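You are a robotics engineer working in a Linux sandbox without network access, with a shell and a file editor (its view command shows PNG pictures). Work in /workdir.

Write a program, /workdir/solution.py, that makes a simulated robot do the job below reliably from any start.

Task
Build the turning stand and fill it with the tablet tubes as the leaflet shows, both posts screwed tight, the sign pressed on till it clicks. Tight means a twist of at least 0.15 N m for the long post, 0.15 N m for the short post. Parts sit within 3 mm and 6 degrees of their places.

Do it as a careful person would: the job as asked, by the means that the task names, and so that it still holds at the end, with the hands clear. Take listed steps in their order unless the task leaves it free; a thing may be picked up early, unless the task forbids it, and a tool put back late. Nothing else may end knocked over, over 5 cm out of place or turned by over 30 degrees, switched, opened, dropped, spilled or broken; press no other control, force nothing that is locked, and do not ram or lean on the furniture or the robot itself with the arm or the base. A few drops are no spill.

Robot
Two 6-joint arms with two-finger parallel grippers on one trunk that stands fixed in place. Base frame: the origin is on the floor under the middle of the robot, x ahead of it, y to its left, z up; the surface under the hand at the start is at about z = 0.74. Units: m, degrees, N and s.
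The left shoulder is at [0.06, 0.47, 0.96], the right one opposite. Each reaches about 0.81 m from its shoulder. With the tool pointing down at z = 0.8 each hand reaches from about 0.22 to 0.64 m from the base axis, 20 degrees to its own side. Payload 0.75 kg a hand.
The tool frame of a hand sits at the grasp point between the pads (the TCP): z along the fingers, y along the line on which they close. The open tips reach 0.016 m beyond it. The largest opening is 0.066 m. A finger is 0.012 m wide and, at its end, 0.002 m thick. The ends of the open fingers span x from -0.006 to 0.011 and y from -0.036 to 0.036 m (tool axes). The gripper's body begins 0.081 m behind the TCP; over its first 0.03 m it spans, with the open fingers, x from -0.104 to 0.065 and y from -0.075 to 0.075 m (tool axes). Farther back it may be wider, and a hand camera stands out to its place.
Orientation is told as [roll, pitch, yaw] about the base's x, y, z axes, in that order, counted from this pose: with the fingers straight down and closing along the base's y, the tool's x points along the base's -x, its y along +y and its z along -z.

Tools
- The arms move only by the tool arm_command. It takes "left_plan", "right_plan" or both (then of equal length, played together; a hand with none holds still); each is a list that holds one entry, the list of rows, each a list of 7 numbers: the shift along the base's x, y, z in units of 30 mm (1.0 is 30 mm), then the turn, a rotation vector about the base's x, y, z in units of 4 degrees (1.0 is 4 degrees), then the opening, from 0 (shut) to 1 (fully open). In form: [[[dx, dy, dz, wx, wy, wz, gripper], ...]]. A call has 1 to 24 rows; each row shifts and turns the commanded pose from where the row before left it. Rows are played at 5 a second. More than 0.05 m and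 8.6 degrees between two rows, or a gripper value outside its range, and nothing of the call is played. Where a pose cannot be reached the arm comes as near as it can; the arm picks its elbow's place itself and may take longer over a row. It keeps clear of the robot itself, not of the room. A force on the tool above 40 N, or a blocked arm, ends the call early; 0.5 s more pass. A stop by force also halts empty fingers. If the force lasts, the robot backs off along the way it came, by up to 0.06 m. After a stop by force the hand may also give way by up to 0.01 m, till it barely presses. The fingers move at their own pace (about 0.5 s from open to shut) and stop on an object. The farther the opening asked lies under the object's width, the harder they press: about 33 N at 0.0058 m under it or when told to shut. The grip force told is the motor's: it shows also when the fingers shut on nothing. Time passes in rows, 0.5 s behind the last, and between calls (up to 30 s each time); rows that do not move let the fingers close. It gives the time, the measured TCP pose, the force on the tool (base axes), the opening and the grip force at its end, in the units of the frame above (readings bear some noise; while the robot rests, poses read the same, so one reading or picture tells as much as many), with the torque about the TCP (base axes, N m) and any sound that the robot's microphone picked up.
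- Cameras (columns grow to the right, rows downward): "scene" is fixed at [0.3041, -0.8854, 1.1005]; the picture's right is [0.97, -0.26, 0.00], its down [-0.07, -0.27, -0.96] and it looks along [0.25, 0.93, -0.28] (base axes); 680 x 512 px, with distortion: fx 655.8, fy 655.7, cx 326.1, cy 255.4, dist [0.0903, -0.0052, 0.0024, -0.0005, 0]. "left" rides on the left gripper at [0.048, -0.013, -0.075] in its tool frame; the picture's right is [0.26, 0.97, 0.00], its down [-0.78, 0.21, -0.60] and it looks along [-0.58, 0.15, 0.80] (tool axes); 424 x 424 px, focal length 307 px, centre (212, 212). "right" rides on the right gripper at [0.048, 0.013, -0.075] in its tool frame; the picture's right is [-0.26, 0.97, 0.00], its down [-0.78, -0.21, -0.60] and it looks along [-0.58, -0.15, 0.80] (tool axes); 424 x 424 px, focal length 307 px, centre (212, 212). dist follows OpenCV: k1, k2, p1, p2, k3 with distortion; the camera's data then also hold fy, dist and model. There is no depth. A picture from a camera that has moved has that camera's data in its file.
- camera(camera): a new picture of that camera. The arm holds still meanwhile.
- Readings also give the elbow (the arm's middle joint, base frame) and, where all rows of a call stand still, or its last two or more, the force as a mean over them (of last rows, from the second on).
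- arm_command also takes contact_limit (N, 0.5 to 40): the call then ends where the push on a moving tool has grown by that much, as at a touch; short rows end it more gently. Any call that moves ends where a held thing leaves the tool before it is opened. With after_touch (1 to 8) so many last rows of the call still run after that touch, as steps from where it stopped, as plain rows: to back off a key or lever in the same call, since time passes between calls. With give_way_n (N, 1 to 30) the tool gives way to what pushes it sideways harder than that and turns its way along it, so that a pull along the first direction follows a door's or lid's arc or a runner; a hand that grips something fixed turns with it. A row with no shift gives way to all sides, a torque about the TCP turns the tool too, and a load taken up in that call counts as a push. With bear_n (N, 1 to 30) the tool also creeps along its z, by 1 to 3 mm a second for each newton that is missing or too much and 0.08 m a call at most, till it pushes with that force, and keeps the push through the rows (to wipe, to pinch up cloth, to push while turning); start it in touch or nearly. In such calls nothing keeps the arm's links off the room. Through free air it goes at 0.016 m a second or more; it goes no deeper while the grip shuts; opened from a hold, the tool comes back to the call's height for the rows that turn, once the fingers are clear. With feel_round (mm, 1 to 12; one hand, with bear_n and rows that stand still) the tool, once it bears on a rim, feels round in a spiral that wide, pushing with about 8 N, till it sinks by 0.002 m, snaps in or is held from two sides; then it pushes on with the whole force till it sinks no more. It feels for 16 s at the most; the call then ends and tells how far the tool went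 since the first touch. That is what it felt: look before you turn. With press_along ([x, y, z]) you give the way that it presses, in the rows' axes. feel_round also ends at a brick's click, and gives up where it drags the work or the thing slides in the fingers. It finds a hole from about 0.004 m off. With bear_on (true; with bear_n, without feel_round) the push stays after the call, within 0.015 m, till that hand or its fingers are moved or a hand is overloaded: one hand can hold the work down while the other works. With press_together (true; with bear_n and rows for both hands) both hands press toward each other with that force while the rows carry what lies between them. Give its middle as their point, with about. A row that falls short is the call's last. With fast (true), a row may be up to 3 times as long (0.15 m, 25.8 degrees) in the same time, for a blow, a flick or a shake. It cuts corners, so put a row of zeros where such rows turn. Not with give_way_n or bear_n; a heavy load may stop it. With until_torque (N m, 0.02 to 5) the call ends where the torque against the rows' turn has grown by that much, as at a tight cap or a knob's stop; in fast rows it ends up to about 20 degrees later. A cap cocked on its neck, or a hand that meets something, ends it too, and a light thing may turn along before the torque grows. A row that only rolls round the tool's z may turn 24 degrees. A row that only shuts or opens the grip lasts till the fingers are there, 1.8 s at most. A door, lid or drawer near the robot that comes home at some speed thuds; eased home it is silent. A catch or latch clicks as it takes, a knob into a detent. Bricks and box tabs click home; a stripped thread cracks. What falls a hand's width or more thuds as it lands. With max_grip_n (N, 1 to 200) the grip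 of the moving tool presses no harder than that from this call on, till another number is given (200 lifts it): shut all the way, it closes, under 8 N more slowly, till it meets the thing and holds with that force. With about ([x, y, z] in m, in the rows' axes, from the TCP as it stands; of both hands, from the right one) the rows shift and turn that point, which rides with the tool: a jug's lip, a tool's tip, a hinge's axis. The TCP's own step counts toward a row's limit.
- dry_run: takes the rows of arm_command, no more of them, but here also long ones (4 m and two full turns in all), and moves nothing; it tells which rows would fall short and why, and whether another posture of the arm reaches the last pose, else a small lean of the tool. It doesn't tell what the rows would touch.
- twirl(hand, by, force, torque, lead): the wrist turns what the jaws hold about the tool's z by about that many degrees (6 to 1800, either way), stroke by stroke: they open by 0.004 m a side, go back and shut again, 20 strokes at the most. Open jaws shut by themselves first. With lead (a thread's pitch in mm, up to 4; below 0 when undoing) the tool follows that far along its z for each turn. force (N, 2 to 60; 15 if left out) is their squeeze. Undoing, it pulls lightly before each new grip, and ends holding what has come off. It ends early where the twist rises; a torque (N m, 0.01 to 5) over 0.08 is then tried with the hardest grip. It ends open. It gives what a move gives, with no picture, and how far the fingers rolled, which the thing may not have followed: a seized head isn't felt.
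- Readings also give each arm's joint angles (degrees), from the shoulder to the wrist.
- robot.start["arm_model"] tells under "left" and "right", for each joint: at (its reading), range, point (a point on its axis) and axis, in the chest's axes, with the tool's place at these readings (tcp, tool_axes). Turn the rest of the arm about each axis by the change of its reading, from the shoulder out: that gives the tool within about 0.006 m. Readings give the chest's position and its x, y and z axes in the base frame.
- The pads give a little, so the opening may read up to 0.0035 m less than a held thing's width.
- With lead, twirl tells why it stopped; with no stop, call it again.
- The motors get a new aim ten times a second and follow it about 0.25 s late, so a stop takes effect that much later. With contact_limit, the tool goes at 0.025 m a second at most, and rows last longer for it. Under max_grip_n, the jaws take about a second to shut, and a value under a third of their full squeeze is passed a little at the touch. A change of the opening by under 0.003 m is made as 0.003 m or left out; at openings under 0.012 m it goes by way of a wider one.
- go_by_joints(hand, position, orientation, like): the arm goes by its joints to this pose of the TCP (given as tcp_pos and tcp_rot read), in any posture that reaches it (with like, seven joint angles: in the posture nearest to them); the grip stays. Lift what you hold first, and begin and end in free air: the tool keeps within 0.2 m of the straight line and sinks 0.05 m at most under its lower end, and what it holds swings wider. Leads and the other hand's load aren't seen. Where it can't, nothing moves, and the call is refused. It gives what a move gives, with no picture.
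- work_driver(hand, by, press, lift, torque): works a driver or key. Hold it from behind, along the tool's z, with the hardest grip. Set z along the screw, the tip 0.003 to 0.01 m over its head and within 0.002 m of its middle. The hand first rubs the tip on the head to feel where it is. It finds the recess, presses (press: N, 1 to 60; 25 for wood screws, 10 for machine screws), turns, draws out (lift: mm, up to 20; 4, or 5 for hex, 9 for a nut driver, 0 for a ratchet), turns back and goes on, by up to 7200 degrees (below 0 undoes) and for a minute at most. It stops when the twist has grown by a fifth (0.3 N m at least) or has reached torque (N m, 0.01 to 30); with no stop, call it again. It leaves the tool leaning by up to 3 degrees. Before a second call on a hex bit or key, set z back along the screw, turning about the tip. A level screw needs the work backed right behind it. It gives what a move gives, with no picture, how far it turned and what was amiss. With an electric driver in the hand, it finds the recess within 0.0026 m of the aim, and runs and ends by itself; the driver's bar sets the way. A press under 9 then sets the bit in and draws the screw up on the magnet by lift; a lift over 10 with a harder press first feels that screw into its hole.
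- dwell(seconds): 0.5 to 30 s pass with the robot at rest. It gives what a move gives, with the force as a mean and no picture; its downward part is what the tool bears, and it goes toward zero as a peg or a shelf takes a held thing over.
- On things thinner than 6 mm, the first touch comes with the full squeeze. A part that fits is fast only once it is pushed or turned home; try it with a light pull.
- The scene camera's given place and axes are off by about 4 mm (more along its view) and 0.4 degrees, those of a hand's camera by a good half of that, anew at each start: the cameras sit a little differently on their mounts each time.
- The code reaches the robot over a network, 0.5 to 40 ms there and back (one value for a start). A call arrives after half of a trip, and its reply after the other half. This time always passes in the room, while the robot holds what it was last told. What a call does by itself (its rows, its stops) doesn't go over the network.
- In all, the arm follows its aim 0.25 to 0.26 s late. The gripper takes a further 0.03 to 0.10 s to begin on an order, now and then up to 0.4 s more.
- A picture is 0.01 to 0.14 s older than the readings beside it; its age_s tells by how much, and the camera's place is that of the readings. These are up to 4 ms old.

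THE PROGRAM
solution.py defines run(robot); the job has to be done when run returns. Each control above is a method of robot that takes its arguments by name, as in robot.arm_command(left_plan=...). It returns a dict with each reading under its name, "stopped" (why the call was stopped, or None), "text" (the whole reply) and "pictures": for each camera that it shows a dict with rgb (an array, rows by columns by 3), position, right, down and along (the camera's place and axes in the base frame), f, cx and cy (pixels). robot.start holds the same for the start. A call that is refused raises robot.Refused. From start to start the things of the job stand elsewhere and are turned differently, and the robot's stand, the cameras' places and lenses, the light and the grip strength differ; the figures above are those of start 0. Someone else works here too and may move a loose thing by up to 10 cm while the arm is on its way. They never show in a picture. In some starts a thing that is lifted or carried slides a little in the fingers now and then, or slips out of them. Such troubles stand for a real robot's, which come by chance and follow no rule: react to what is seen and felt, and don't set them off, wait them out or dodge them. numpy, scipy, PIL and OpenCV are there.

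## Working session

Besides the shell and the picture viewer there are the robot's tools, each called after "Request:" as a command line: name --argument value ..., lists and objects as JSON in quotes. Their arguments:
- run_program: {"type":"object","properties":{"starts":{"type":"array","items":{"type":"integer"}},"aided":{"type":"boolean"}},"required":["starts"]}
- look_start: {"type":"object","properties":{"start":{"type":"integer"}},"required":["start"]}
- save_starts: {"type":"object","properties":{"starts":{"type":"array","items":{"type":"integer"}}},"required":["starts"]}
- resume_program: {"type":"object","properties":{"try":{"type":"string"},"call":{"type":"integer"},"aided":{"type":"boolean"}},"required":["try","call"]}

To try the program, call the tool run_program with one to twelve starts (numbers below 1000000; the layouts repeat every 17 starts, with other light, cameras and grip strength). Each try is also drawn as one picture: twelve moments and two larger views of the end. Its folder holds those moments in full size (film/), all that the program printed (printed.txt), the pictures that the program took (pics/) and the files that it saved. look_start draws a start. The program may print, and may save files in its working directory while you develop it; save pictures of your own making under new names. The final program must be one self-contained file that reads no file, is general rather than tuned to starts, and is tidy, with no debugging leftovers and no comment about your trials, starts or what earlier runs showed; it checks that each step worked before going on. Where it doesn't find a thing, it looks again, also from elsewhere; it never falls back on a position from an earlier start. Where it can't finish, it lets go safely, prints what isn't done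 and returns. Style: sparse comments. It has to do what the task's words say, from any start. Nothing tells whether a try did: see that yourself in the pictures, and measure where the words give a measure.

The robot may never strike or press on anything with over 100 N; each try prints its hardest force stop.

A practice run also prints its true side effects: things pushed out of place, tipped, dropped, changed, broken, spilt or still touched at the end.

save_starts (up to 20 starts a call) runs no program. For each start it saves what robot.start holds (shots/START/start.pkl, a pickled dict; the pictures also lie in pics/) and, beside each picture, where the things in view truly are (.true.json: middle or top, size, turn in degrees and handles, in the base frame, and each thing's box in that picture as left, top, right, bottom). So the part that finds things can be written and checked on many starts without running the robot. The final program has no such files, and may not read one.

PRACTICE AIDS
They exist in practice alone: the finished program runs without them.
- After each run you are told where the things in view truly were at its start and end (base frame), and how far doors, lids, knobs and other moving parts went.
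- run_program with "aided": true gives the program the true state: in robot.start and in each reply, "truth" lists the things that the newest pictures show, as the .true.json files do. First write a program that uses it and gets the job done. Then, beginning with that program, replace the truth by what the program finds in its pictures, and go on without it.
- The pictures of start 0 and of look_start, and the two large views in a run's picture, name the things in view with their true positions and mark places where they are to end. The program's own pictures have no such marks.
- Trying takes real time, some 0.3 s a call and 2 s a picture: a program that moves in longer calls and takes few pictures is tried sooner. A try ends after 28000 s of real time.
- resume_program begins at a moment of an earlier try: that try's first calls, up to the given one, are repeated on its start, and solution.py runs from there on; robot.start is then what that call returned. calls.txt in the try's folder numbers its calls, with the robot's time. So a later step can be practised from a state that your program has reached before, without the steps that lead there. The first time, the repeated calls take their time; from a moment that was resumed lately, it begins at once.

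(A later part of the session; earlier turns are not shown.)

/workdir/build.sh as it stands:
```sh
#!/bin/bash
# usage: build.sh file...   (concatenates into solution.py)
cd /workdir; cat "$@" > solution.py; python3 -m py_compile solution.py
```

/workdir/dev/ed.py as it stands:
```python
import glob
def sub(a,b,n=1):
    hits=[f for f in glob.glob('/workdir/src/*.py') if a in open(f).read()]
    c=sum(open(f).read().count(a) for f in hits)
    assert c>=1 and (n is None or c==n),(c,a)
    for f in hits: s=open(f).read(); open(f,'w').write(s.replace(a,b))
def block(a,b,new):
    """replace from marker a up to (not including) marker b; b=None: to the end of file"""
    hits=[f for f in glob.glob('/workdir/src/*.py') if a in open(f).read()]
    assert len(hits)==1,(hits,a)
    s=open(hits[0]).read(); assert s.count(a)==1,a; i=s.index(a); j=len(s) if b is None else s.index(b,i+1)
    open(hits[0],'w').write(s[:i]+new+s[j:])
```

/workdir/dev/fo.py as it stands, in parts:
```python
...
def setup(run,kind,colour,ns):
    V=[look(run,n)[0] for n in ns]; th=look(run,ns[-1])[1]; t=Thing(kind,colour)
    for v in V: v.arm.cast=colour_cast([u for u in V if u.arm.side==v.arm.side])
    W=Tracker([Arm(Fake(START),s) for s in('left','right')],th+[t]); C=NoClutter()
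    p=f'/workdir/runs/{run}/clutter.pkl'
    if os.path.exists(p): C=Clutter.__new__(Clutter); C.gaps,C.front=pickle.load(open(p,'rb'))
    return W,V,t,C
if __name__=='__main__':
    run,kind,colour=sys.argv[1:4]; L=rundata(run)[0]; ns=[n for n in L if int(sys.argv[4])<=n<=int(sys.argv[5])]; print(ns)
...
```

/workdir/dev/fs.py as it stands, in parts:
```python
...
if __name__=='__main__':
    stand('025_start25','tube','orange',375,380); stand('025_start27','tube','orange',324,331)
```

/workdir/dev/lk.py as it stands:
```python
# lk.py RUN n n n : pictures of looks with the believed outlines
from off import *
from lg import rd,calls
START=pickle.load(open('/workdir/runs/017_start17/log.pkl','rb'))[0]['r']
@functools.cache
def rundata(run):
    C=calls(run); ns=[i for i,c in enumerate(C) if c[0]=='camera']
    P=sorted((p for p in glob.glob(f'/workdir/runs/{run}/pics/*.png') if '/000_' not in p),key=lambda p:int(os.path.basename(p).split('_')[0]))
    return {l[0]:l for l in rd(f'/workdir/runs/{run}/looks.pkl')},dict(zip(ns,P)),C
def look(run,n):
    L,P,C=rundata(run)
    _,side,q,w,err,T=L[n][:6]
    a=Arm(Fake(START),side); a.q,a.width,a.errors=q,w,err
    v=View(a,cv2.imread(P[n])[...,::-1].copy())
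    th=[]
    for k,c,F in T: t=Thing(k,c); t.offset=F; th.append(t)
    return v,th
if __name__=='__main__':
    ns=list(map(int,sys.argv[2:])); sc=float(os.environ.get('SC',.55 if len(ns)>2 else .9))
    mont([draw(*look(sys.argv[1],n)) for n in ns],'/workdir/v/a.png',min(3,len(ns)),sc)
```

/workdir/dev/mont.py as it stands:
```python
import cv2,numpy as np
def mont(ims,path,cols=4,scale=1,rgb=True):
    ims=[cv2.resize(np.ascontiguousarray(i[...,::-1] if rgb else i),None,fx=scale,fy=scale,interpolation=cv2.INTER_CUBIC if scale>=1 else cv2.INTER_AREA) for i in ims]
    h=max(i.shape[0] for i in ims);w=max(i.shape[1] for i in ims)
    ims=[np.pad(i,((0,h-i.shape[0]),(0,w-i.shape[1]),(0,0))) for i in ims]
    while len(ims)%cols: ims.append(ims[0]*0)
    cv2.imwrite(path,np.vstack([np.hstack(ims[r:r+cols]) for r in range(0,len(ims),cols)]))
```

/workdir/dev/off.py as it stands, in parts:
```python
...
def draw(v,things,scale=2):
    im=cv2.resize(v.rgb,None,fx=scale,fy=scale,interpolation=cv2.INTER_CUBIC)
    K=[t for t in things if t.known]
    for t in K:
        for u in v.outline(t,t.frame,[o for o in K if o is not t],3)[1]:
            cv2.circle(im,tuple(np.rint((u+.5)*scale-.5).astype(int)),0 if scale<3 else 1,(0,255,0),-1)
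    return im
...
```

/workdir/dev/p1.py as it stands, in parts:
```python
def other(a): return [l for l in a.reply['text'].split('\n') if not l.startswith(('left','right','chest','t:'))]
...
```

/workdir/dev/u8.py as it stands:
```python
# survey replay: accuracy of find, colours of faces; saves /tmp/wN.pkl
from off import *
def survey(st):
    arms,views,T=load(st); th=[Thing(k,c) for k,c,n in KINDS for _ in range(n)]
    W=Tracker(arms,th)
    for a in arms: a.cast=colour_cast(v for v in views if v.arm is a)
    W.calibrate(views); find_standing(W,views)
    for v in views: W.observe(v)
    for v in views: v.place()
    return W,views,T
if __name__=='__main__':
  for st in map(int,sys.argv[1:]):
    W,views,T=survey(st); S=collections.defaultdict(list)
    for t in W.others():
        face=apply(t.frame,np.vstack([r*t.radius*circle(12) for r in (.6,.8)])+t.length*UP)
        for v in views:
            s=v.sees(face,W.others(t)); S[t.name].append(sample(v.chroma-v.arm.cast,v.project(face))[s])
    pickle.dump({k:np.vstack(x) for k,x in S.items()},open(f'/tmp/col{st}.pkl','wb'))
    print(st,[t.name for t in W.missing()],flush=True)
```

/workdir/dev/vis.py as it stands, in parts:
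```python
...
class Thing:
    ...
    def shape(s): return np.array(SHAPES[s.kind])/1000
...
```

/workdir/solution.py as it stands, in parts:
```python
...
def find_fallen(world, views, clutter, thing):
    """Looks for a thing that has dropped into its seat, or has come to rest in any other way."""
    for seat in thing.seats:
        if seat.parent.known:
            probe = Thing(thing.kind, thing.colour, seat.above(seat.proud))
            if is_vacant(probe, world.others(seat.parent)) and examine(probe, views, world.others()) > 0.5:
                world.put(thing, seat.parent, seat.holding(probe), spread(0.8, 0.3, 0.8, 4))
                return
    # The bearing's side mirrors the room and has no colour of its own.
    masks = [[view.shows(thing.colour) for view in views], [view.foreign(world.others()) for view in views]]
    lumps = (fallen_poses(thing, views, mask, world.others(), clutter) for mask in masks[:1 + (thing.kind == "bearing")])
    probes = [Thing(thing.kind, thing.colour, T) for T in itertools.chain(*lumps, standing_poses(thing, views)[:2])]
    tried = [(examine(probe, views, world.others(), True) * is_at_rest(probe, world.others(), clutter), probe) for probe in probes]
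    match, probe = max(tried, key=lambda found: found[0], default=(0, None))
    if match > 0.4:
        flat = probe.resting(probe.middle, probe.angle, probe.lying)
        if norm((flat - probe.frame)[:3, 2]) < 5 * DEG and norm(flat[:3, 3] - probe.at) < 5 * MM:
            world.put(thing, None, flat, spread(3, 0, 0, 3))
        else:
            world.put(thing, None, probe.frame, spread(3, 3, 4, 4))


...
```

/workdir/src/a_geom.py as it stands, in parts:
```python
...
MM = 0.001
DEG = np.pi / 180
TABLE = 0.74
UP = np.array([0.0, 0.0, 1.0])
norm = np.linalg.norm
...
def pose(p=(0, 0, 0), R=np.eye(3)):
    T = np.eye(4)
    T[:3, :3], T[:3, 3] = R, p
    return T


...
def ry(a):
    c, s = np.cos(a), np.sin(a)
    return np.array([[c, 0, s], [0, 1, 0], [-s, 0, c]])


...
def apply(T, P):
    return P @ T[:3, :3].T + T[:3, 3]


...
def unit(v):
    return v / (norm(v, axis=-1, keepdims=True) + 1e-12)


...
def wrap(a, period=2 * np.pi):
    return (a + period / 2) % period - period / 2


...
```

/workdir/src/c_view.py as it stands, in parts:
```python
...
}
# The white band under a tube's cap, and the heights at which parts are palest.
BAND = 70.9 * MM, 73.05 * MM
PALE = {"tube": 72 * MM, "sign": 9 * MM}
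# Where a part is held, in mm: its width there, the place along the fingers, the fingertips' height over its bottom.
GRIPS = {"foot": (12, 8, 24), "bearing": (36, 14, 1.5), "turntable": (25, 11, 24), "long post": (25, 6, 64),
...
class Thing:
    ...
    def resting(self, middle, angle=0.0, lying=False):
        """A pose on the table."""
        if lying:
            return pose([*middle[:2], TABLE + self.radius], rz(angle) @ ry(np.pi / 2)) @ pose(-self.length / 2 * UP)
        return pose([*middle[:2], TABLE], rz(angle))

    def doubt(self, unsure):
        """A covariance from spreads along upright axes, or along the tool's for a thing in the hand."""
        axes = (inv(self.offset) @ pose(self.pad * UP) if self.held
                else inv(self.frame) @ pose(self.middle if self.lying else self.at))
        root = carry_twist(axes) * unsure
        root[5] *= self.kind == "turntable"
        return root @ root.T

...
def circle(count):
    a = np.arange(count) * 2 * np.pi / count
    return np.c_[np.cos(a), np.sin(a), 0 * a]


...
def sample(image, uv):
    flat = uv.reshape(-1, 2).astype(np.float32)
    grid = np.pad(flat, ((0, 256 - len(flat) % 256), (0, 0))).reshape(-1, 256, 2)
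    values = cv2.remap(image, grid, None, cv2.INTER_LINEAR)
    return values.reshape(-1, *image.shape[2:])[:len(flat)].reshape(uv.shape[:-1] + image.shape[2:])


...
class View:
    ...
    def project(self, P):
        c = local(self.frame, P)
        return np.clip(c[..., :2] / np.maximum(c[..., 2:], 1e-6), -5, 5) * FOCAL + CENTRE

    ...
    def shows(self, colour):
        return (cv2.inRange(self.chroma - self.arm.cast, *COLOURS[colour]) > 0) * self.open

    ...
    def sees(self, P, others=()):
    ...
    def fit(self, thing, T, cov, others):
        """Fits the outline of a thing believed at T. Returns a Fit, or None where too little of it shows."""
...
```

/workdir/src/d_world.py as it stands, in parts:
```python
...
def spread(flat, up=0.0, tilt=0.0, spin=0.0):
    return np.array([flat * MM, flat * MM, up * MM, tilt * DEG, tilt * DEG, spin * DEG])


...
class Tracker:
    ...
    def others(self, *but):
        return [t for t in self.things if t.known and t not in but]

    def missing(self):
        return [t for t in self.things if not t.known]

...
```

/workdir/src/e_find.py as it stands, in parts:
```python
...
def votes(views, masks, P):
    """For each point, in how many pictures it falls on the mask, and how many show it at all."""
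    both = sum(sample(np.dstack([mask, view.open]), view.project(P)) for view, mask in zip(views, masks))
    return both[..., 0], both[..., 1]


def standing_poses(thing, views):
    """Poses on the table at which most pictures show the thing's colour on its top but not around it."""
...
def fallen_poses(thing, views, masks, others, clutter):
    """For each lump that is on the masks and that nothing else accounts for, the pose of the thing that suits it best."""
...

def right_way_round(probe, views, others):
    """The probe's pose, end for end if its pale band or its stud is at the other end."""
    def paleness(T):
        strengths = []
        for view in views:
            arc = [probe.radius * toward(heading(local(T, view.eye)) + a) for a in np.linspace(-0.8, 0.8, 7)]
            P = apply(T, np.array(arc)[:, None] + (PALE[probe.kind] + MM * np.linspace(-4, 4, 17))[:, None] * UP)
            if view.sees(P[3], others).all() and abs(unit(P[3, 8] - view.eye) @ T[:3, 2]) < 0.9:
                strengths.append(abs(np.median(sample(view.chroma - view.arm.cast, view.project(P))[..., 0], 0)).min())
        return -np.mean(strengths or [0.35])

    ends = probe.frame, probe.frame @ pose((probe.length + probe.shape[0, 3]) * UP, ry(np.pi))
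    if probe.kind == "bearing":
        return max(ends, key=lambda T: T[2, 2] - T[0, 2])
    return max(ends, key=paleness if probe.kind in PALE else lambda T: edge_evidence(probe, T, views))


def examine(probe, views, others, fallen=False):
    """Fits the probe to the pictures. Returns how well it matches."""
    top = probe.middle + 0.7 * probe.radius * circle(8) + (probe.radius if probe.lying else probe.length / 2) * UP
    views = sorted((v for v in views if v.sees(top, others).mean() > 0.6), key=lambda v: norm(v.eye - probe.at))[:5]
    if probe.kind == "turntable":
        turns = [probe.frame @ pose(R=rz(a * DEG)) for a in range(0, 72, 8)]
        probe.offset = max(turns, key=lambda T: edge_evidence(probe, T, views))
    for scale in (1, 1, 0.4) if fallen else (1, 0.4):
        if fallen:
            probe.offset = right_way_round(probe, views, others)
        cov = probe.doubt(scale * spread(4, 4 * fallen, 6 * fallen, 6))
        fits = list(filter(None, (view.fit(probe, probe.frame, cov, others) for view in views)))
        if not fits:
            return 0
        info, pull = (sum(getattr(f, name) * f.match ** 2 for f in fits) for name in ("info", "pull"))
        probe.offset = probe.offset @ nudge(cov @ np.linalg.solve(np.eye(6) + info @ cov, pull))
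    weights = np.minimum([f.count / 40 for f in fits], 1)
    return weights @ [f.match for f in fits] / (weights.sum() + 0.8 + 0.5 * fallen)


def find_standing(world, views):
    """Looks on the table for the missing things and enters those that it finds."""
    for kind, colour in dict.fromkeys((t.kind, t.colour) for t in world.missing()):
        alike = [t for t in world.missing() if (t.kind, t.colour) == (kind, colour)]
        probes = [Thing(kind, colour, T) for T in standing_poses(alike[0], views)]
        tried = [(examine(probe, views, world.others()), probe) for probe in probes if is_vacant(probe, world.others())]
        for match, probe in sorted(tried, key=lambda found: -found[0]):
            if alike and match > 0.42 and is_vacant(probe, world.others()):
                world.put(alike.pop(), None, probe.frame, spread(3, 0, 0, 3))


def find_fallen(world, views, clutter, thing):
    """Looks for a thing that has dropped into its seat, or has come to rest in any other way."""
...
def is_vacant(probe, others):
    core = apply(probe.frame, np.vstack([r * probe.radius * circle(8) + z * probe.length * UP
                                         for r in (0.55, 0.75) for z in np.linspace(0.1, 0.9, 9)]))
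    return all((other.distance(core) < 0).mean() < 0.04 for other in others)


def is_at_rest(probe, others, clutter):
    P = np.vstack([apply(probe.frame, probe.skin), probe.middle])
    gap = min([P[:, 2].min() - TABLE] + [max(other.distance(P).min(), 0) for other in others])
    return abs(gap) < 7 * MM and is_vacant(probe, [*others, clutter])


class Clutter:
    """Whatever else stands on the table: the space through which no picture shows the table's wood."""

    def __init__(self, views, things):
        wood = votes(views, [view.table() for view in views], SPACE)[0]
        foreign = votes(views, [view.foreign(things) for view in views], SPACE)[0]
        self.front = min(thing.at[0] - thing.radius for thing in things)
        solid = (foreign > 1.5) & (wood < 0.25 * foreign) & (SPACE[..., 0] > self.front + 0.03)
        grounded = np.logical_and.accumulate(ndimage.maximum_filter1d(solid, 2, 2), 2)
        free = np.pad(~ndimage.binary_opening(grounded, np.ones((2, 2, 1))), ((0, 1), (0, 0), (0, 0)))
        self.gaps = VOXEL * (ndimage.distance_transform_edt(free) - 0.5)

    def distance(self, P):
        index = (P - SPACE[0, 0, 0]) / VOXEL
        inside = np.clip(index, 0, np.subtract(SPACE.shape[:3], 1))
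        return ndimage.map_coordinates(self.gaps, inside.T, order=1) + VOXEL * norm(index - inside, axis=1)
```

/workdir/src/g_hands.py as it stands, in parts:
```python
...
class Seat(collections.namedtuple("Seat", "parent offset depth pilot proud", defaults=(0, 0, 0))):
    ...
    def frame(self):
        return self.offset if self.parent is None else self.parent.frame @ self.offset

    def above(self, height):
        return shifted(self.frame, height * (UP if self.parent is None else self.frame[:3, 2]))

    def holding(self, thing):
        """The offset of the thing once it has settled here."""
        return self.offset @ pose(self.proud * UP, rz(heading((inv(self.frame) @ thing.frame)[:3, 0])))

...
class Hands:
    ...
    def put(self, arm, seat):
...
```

```bash
cd /workdir/dev; sed -n '/^def find_fallen/,/^def is_vacant/p' ../src/e_find.py; cat > /tmp/x.py <<'E'
from fo import *
run='025_start25'; L=rundata(run)[0]; ns=[n for n in L if 476<=n<=524]; W,V,t,C=setup(run,'tube','orange',ns)
p=np.array([[.566,.03,.755]]); V2=sorted([v for v in V if v.sees(p,W.others())[0]],key=lambda v:norm(v.eye-p))
print(len(V),len(V2),C.distance(p),votes(V,[v.shows('orange') for v in V],p))
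for T in fallen_poses(t,V,[v.shows('orange') for v in V],W.others(),C):
    q=Thing('tube','orange',T); a=q.middle/MM; print(a,examine(q,V,W.others(),True),q.middle/MM,is_at_rest(q,W.others(),C))
mont([draw(v,W.others()) for v in V2[:3]],'/workdir/v/a.png',3,.5)
E
PYTHONPATH=. python3 /tmp/x.py
```

```text
def find_fallen(world, views, clutter, thing):
    """Looks for a thing that has dropped into its seat, or has come to rest in any other way."""
    seats = [seat for seat in thing.seats if seat.parent.known]
    for seat in seats:
        probe = Thing(thing.kind, thing.colour, seat.above(seat.proud))
        if is_vacant(probe, world.others(seat.parent)) and examine(probe, views, world.others()) > 0.48:
            world.put(thing, seat.parent, seat.holding(probe), spread(0.8, 0.3, 0.8, 4))
            return
    # The bearing's side mirrors the room and has no colour of its own.
    masks = [[view.shows(thing.colour) for view in views], [view.foreign(world.others()) for view in views]]
    lumps = (fallen_poses(thing, views, mask, world.others(), clutter) for mask in masks[:1 + (thing.kind == "bearing")])
    stuck = [seat.above(h) for seat in seats if seat.pilot for h in np.arange(seat.depth, 0, -10 * MM)]
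    probes = [Thing(thing.kind, thing.colour, T) for T in itertools.chain(*lumps, standing_poses(thing, views)[:2], stuck)]
    tried = [(examine(probe, views, world.others(), True) * is_at_rest(probe, world.others(), clutter), probe) for probe in probes]
    match, probe = max(tried, key=lambda found: found[0], default=(0, None))
    if match > 0.4:
        flat = probe.resting(probe.middle, probe.angle, probe.lying)
        if norm((flat - probe.frame)[:3, 2]) < 5 * DEG and norm(flat[:3, 3] - probe.at) < 5 * MM:
            world.put(thing, None, flat, spread(3, 0, 0, 3))
        else:
            world.put(thing, None, probe.frame, spread(3, 3, 4, 4))


def is_vacant(probe, others):Traceback (most recent call last):
  File "/tmp/x.py", line 1, in <module>
    from fo import *
  File "/workdir/dev/fo.py", line 2, in <module>
    from lk import *
  File "/workdir/dev/lk.py", line 2, in <module>
    from off import *
  File "/workdir/dev/off.py", line 3, in <module>
    from mont import mont
  File "/workdir/dev/mont.py", line 1, in <module>
    import cv2,numpy as np
ModuleNotFoundError: No module named 'cv2'
```

View /workdir/v/a.png

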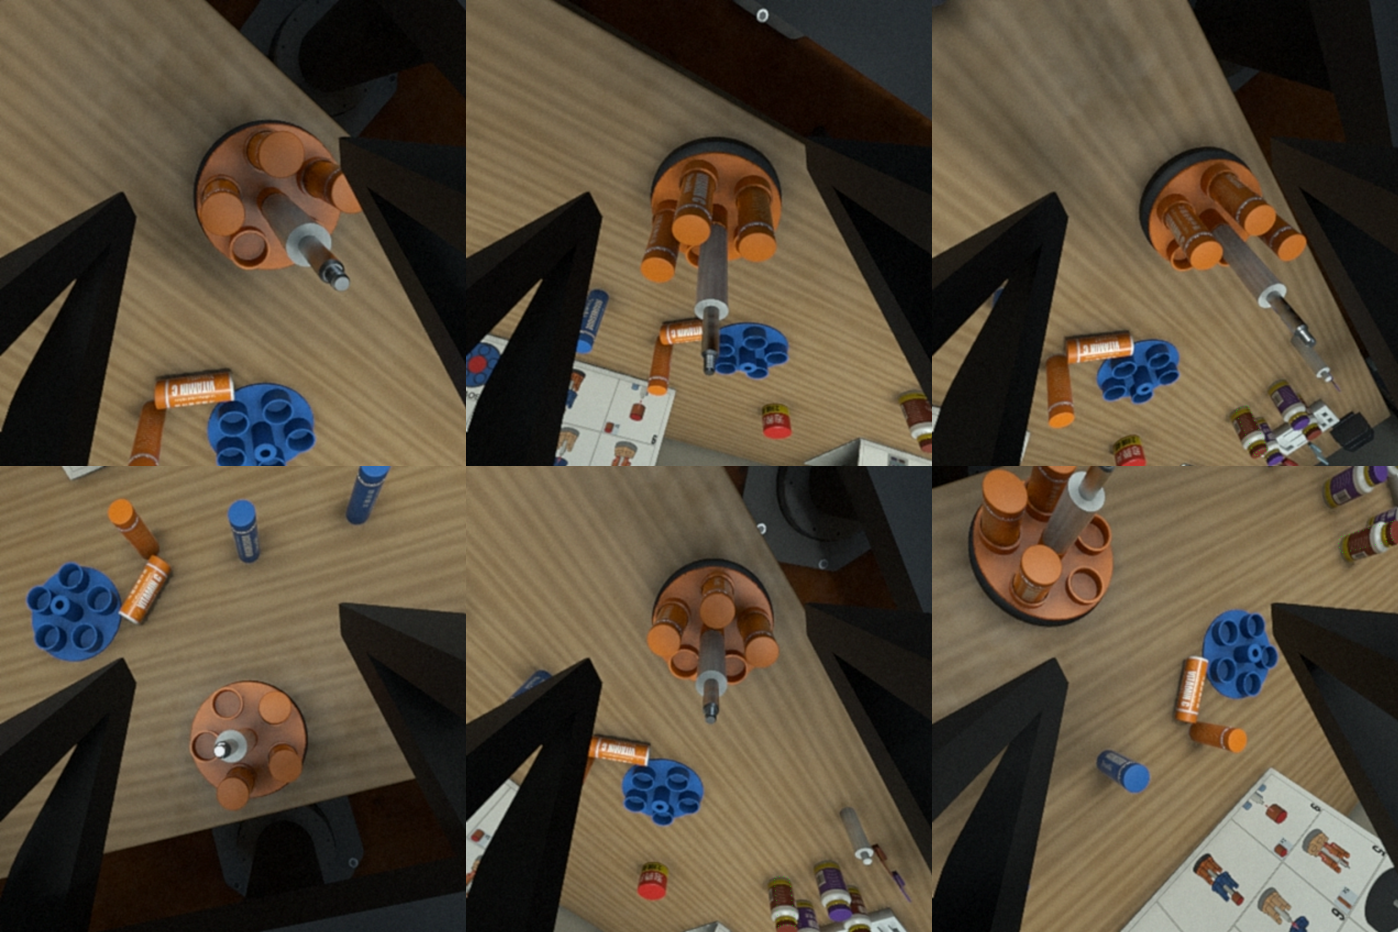

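```bash
cd /workdir/dev; cat > e.py <<'E'
from ed import *
block('    # The bearing\'s side','    stuck =','''    coloured = [cv2.morphologyEx(view.shows(thing.colour), cv2.MORPH_CLOSE, np.ones((9, 9))) for view in views]
    foreign = [view.foreign(world.others()) for view in views]
    lumps = (fallen_poses(thing, views, masks, world.others(), clutter) for masks in (coloured, foreign))
''')
sub("    if match > 0.4:\n        flat","    if match > 0.42:\n        flat")
sub("standing_poses(thing, views)[:2], stuck)]","standing_poses(thing, views)[:2])]")
block("    stuck = [seat","    probes = [Thing(thing.kind, thing.colour, T) for T in itertools","")
sub('''    seats = [seat for seat in thing.seats if seat.parent.known]
    for seat in seats:
''','''    for seat in (seat for seat in thing.seats if seat.parent.known):
''')
E
python3 e.py; cat > fo2.py <<'E'
# regression of find_fallen on recorded searches
from fo import *
import off
CASES=[('023_start25','bearing','brass',92,115),('021_start25','bearing','brass',78,100),('021_start23','tube','blue',750,755),('025_start18','bearing','brass',85,92),('025_start25','tube','orange',476,490),
 ('025_start24','tube','orange',388,441),('025_start27','tube','orange',600,644),('025_start25','tube','orange',280,289),('023_start18','tube','orange',265,272)]
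def case(run,kind,colour,a,b):
    L=rundata(run)[0]; ns=[n for n in L if a<=n<=b]; W,V,t,C=setup(run,kind,colour,ns); R=[]; ex=off.examine
    def e(p,*a): m=ex(p,*a); R.append((round(m*is_at_rest(p,W.others(),C),2),len(R),np.rint(p.middle/MM).astype(int).tolist())); return m
    off.examine=e; t0=time.time(); find_fallen(W,V,C,t); off.examine=ex
    U=[]
    for r in sorted(R,reverse=True):
        if all(norm(np.subtract(r[2],u[2]))>20 for u in U): U.append(r)
    print(run[:3],run[-2:],kind,len(V),'%.0fs'%(time.time()-t0),t.known,*['%.2f #%d %s'%u for u in U[:3]])
if __name__=='__main__':
    for c in CASES if len(sys.argv)<2 else [(*sys.argv[1:4],*map(int,sys.argv[4:6]))]: case(*c)
E
python3 fo2.py; cat > u11.py <<'E'
# survey margins: worst true match, best false match
from u8 import *
import off
for st in map(int,sys.argv[1:]):
    R=[]; ex=off.examine
    def e(p,*a): m=ex(p,*a); R.append((m,p)); return m
    off.examine=e; W,V,T=survey(st); off.examine=ex
    ok=lambda p:any(t.name==p.name and norm(t.at-p.at)<.008 for t in W.others())
    tr=min(((max(m for m,p in R if p.name==t.name and norm(t.at-p.at)<.01),t.kind) for t in W.others()))
    fa=max(((m,p.kind,is_vacant(p,W.others())) for m,p in R if not ok(p)),default=(0,'',0))
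    print(st,len(W.missing()),'%.2f %s'%tr,'%.2f %s %d'%fa,end=' | ',flush=True)
E
python3 u11.py $(seq 17 33)
```

```text
023 25 bearing 11 3s True 0.52 #10 [428, 113, 750] 0.20 #4 [613, 41, 801] 0.00 #11 [704, 309, 745]
021 25 bearing 10 3s True 0.44 #0 [443, 107, 758] 0.00 #10 [704, 306, 745] 0.00 #9 [345, 470, 746]
021 23 tube 3 2s True 0.52 #5 [332, -216, 755] 0.00 #10 [389, 81, 782] 0.00 #9 [380, -309, 782]
025 18 bearing 3 1s True 0.60 #1 [344, -60, 805] 0.39 #6 [645, -10, 754] 0.16 #4 [259, -226, 805]
025 25 tube 6 5s False 0.41 #1 [564, 30, 753] 0.00 #11 [531, 455, 785] 0.00 #10 [620, 12, 782]
025 24 tube 23 7s False 0.00 #11 [551, -399, 782] 0.00 #10 [551, 3, 782] 0.00 #9 [396, -692, 745]
025 27 tube 22 5s False 0.19 #7 [247, -150, 788] 0.15 #2 [246, -289, 785] 0.00 #11 [333, 117, 801]
025 25 tube 4 3s False 0.42 #6 [493, -93, 755] 0.00 #9 [617, 12, 782] 0.00 #8 [506, -126, 782]
023 18 tube 3 2s True 0.46 #0 [233, 40, 754] 0.00 #11 [350, -231, 782] 0.00 #10 [266, -261, 782]
17 0 0.51 long post 0.32 long post 0 | 18 0 0.47 short post 0.30 long post 0 | 19 0 0.60 short post 0.25 tube 1 | 20 0 0.58 long post 0.36 tube 0 | 21 0 0.51 short post 0.28 bearing 1 | 22 0 0.57 long post 0.24 tube 1 | 23 0 0.52 long post 0.29 long post 0 | 24 0 0.57 tube 0.35 tube 0 | 25 0 0.56 long post 0.26 long post 0 | 26 0 0.49 short post 0.28 long post 0 | 27 0 0.56 long post 0.32 long post 0 | 28 0 0.54 long post 0.28 sign 1 | 29 0 0.55 short post 0.31 long post 0 | 30 0 0.53 long post 0.23 sign 1 | 31 0 0.49 short post 0.29 long post 0 | 32 0 0.45 short post 0.26 long post 0 | 33 0 0.57 long post 0.27 tube 1 | 
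```

```bash
cd /workdir/dev; cat > x.py <<'E'
from fo import *
ims=[]
for run,a,b in (('025_start25',280,289),('025_start25',476,490)):
    L=rundata(run)[0]; ns=[n for n in L if a<=n<=b]; W,V,t,C=setup(run,'tube','orange',ns)
    P=[Thing('tube','orange',T) for T in fallen_poses(t,V,[cv2.morphologyEx(v.shows('orange'),cv2.MORPH_CLOSE,np.ones((9,9))) for v in V],W.others(),C)]
    m,p=max(((examine(p,V,W.others(),True),p) for p in P),key=lambda x:x[0])
    F=[(v,v.fit(p,p.frame,p.doubt(spread(2,2,2)),W.others())) for v in V]
    print(m,[f and '%.2f/%d'%(f.match,f.count) for v,f in F])
    for v,f in [x for x in F if x[1]][:3]:
        u=(v.project(p.middle)*4).astype(int); im=np.pad(draw(v,[Thing('tube','orange',f.frame)],4),((200,200),(200,200),(0,0))); ims.append(im[u[1]+20:u[1]+380,u[0]+20:u[0]+380])
mont(ims,'/workdir/v/a.png',6,.65)
E
python3 x.py
```

```text
0.3686568801580482 ['0.52/62', '0.32/75', '0.51/47', '0.50/38']
0.4058317424088842 ['0.52/80', '0.54/26', '0.45/67', '0.56/73', '0.53/34', '0.53/68']
```

View /workdir/v/a.png

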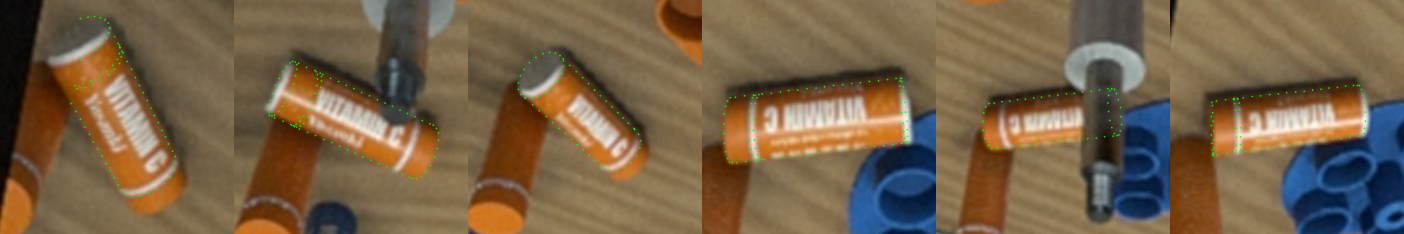

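```bash
cd /workdir/dev; cat > e.py <<'E'
from ed import *
block("# The white band under","# Where a part is held",'''# The white band under a tube's cap; radius and height of a circle on a tube's white bottom and the sign's yellow hem.
BAND = 70.9 * MM, 73.05 * MM
PALE = {"tube": (7 * MM, 0), "sign": (26 * MM, 9 * MM)}
''')
block('def right_way_round','    ends = probe.frame','''def right_way_round(probe, views, others):
    """The probe's pose, end for end if its pale part or its stud is at the other end."""
    def paleness(T):
        radius, height = PALE[probe.kind]
        P, total = apply(T, radius * circle(24) + height * UP), 0
        for view in views:
            facing = (unit(P - probe.middle) * unit(view.eye - P)).sum(1)
            tint = abs(sample(view.chroma - view.arm.cast, view.project(P))[:, 0])
            total += (view.sees(P, others) * np.maximum(facing - 0.15, 0)) @ (0.25 - np.minimum(tint, 0.5))
        return total

''')
block('def is_at_rest','class Clutter','''def is_flat(probe):
    flat = probe.resting(probe.middle, probe.angle, probe.lying)
    return norm((flat - probe.frame)[:3, 2]) < 5 * DEG and norm(flat[:3, 3] - probe.at) < 5 * MM


def is_at_rest(probe, others, clutter):
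    P = np.vstack([apply(probe.frame, probe.skin), probe.middle])
    on_table = abs(P[:, 2].min() - TABLE) < 7 * MM and abs(wrap(np.arccos(probe.frame[2, 2]), np.pi / 2)) < 12 * DEG
    return (on_table or any(other.distance(P).min() < 7 * MM for other in others)) and is_vacant(probe, [*others, clutter])


''')
block('    if match > 0.42:\n        flat','def is_vacant','''    if match > 0.38 and is_flat(probe):
        world.put(thing, None, probe.resting(probe.middle, probe.angle, probe.lying), spread(3, 0, 0, 3))
    elif match > 0.42:
        world.put(thing, None, probe.frame, spread(3, 3, 4, 4))


''')
sub("if alike and match > 0.42 and","if alike and match > 0.4 and")
sub("np.arccos(probe.frame[2, 2]), np.pi / 2)","np.arctan2(norm(probe.frame[:2, 2]), probe.frame[2, 2]), np.pi / 2)")
E
python3 e.py; python3 fo2.py; cat > u12.py <<'E'
from u8 import *
for st in map(int,sys.argv[1:]):
    W,V,T=survey(st); bad=[]
    for t in W.others():
        if t.kind=='foot': continue
        o=W.others(t); top=t.middle+.7*t.radius*circle(8)+t.length/2*UP
        vs=sorted((v for v in V if v.sees(top,o).mean()>.6),key=lambda v:norm(v.eye-t.at))[:5]
        p=Thing(t.kind,t.colour,t.frame@pose((t.length+t.shape[0,3])*UP,ry(np.pi)))
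        if right_way_round(p,vs,o)[2,2]<0: bad.append(t.name)
    C=Clutter(V,W.others()); pickle.dump(([a.errors for a in W.arms],[t.offset for t in W.things],W.cov,C.gaps),open(f'/tmp/w{st}.pkl','wb'))
    print(st,bad,end=' ',flush=True)
E
python3 u12.py $(seq 17 33)
```

```text
023 25 bearing 11 4s True 0.52 #10 [428, 113, 750] 0.20 #4 [613, 41, 801] 0.00 #11 [704, 309, 745]
021 25 bearing 10 4s True 0.44 #0 [443, 107, 758] 0.00 #10 [704, 306, 745] 0.00 #9 [345, 470, 746]
021 23 tube 3 3s True 0.41 #0 [331, -217, 756] 0.00 #10 [389, 81, 782] 0.00 #9 [380, -309, 782]
025 18 bearing 3 2s True 0.60 #1 [344, -60, 805] 0.16 #4 [259, -226, 805] 0.05 #9 [495, 502, 749]
025 25 tube 6 5s True 0.41 #1 [564, 30, 753] 0.00 #11 [531, 455, 785] 0.00 #10 [620, 12, 782]
025 24 tube 23 7s False 0.00 #11 [551, -399, 782] 0.00 #10 [551, 3, 782] 0.00 #9 [396, -692, 745]
025 27 tube 22 7s False 0.00 #11 [329, 117, 783] 0.00 #10 [448, 666, 783] 0.00 #9 [245, 102, 748]
025 25 tube 4 3s True 0.42 #6 [494, -92, 754] 0.23 #7 [459, -104, 791] 0.00 #9 [617, 12, 782]
023 18 tube 3 3s False 0.40 #0 [233, 34, 763] 0.00 #11 [350, -231, 782] 0.00 #10 [266, -261, 782]
17 [] 18 [] 19 [] 20 [] 21 [] 22 [] 23 [] 24 [] 25 [] 26 [] 27 [] 28 [] 29 [] 30 [] 31 [] 32 [] 33 [] 
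```

```bash
cd /workdir/dev; cat > e.py <<'E'
from ed import *
block('def right_way_round','def examine','''def way_round(probe, views, others):
    """From -1 to 1: whether the probe's pale end is where the pictures show it. A bearing's upper face is its top."""
    if probe.kind not in PALE:
        return (probe.kind == "bearing") * np.sign(probe.frame[2, 2] - 0.5 * probe.frame[0, 2])
    radius, height = PALE[probe.kind]
    evidence = 0
    for (T, sign), view in itertools.product(zip(probe.either_way(probe.frame), (1, -1)), views):
        P = apply(T, radius * circle(24) + height * UP)
        facing = (unit(P - probe.middle) * unit(view.eye - P)).sum(1)
        tint = abs(sample(view.chroma - view.arm.cast, view.project(P))[:, 0])
        evidence += sign * (view.sees(P, others) * np.maximum(facing - 0.15, 0)) @ (0.25 - np.minimum(tint, 0.5))
    return np.tanh(evidence)


''')
sub('''        if fallen:
            probe.offset = right_way_round(probe, views, others)
''','')
sub('''    def doubt(self, unsure):''','''    def either_way(self, T):
        return T, T @ pose((self.length + self.shape[0, 3]) * UP, ry(np.pi))

    def doubt(self, unsure):''')
block('def find_fallen','def is_vacant','''def find_fallen(world, views, clutter, thing):
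    """Looks for a thing that has dropped into its seat, or has come to rest in any other way."""
    others = world.others()
    for seat in (seat for seat in thing.seats if seat.parent.known):
        probe = Thing(thing.kind, thing.colour, seat.above(seat.proud))
        if is_vacant(probe, world.others(seat.parent)) and examine(probe, views, others) > 0.48:
            world.put(thing, seat.parent, seat.holding(probe), spread(0.8, 0.3, 0.8, 4))
            return
    coloured = [cv2.morphologyEx(view.shows(thing.colour), cv2.MORPH_CLOSE, np.ones((9, 9))) for view in views]
    foreign = [view.foreign(others) for view in views]
    guesses = [T for masks in (coloured, foreign) for T in fallen_poses(thing, views, masks, others, clutter)]
    probes = [Thing(thing.kind, thing.colour, T) for guess in guesses + standing_poses(thing, views)[:2] for T in thing.either_way(guess)]
    tried = [(examine(probe, views, others, True) + 0.05 * way_round(probe, views, others), probe) for probe in probes]
    for match, probe in sorted(tried, key=lambda found: -found[0]):
        if not thing.known and match > 0.42 and is_at_rest(probe, others, clutter):
            flat = probe.resting(probe.middle, probe.angle, probe.lying)
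            if norm((flat - probe.frame)[:3, 2]) < 5 * DEG and norm(flat[:3, 3] - probe.at) < 5 * MM:
                world.put(thing, None, flat, spread(3, 0, 0, 3))
            else:
                world.put(thing, None, probe.frame, spread(3, 3, 4, 4))


''')
block('def is_flat','def is_at_rest','')
E
python3 e.py; sed -i 's/t.known,\*/t.known and t.frame[:3,2],*/' fo2.py; python3 fo2.py; python3 sim.py 17 18 22 24 28 33 2>&1 | cut -c1-200
```

```text
023 25 bearing 11 3s [ 0.27 -0.07  0.96] 0.52 #20 [428, 113, 750] 0.20 #9 [613, 41, 801] 0.00 #23 [704, 309, 745]
021 25 bearing 10 4s [-0.19 -0.98  0.00] 0.44 #1 [443, 107, 758] 0.33 #18 [340, 471, 758] 0.00 #21 [704, 306, 745]
021 23 tube 3 3s [-0.66 -0.75  0.00] 0.52 #0 [333, -216, 755] 0.00 #21 [389, 81, 784] 0.00 #19 [380, -309, 784]
025 18 bearing 3 2s [ 0.27  0.08  0.96] 0.60 #3 [344, -60, 805] 0.16 #8 [259, -226, 805] 0.05 #18 [495, 502, 749]
025 25 tube 6 6s [ 0.72 -0.70  0.00] 0.41 #2 [564, 30, 753] 0.00 #23 [531, 454, 790] 0.00 #21 [620, 12, 784]
025 24 tube 23 8s False 0.00 #23 [551, -399, 784] 0.00 #21 [551, 3, 784] 0.00 #19 [397, -694, 744]
025 27 tube 22 9s False 0.14 #5 [245, -291, 786] 0.00 #23 [333, 117, 801] 0.00 #21 [451, 665, 784]
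025 25 tube 4 2s [ 0.51  0.86  0.00] 0.42 #12 [494, -92, 754] 0.19 #14 [456, -101, 787] 0.00 #19 [617, 12, 784]
023 18 tube 3 3s [-0.95 -0.31  0.00] 0.46 #1 [233, 40, 754] 0.00 #23 [350, -231, 784] 0.00 #21 [266, -261, 784]
17 14s slide 0.16 [ 0.50  0.64] foR26 beL0 tuL0 loL10 @L0 oR26 oR26 oR35 ~R36 oR26 oR35 tuL10 shL18 @L0 bR18 bR26 ~L18 bR18 bR35 ~L18 bR35 siL18 !L0
18 22s slide 0.08 [ 0.60  0.50] foR0 beL18 tuL10 loL18 @R0 oR26 oR26 oR26 oR-10 oR18 tuL18 shL26 @R0 bR0 bR0 bR10 bR10 bR18 siL26 !R0
22 25s slide 0.09 [ 0.59  0.51] [oR0] foR10 beL18 tuL10 loL18 @R0 oR26 oR26 oR26 oR-10 oL35 tuL18 shL26 @R0 bR18 bR10 bR0 bR10 bR-10 siL26 !R10
24 18s slide 0.06 [ 0.50  0.62] foL10 beL-10 tuL0 loL10 @L0 oR26 oR26 oR18 oL35 ~L27 oR18 tuL26 shL10 @L0 bL10 bR18 bR26 bR26 ~L18 bR26 siL10 !L0
28 18s slide 0.00 [ 0.49  0.63] beL0 tuL0 loL0 @L0 oL26 oR26 oR18 oL26 ~R36 oR26 tuL10 shL10 @L0 bR18 bR26 bR35 bL26 ~L18 bR26 siL0 !L0
33 25s slide 0.12 [ 0.68  0.49] foR18 beL35 tuL35 loL35 @R0 oR26 oR26 oR26 oR-10 oR18 tuL35 [shL0] shR18 @R0 bR18 bL35 bR0 bR0 bR-10 [siL10] siR18 !R0
```

```bash
cd /workdir; ./build.sh src/*.py dev/trace.py; rm -rf /tmp/src_026; cp -r src /tmp/src_026
```

```text
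(no output)
```

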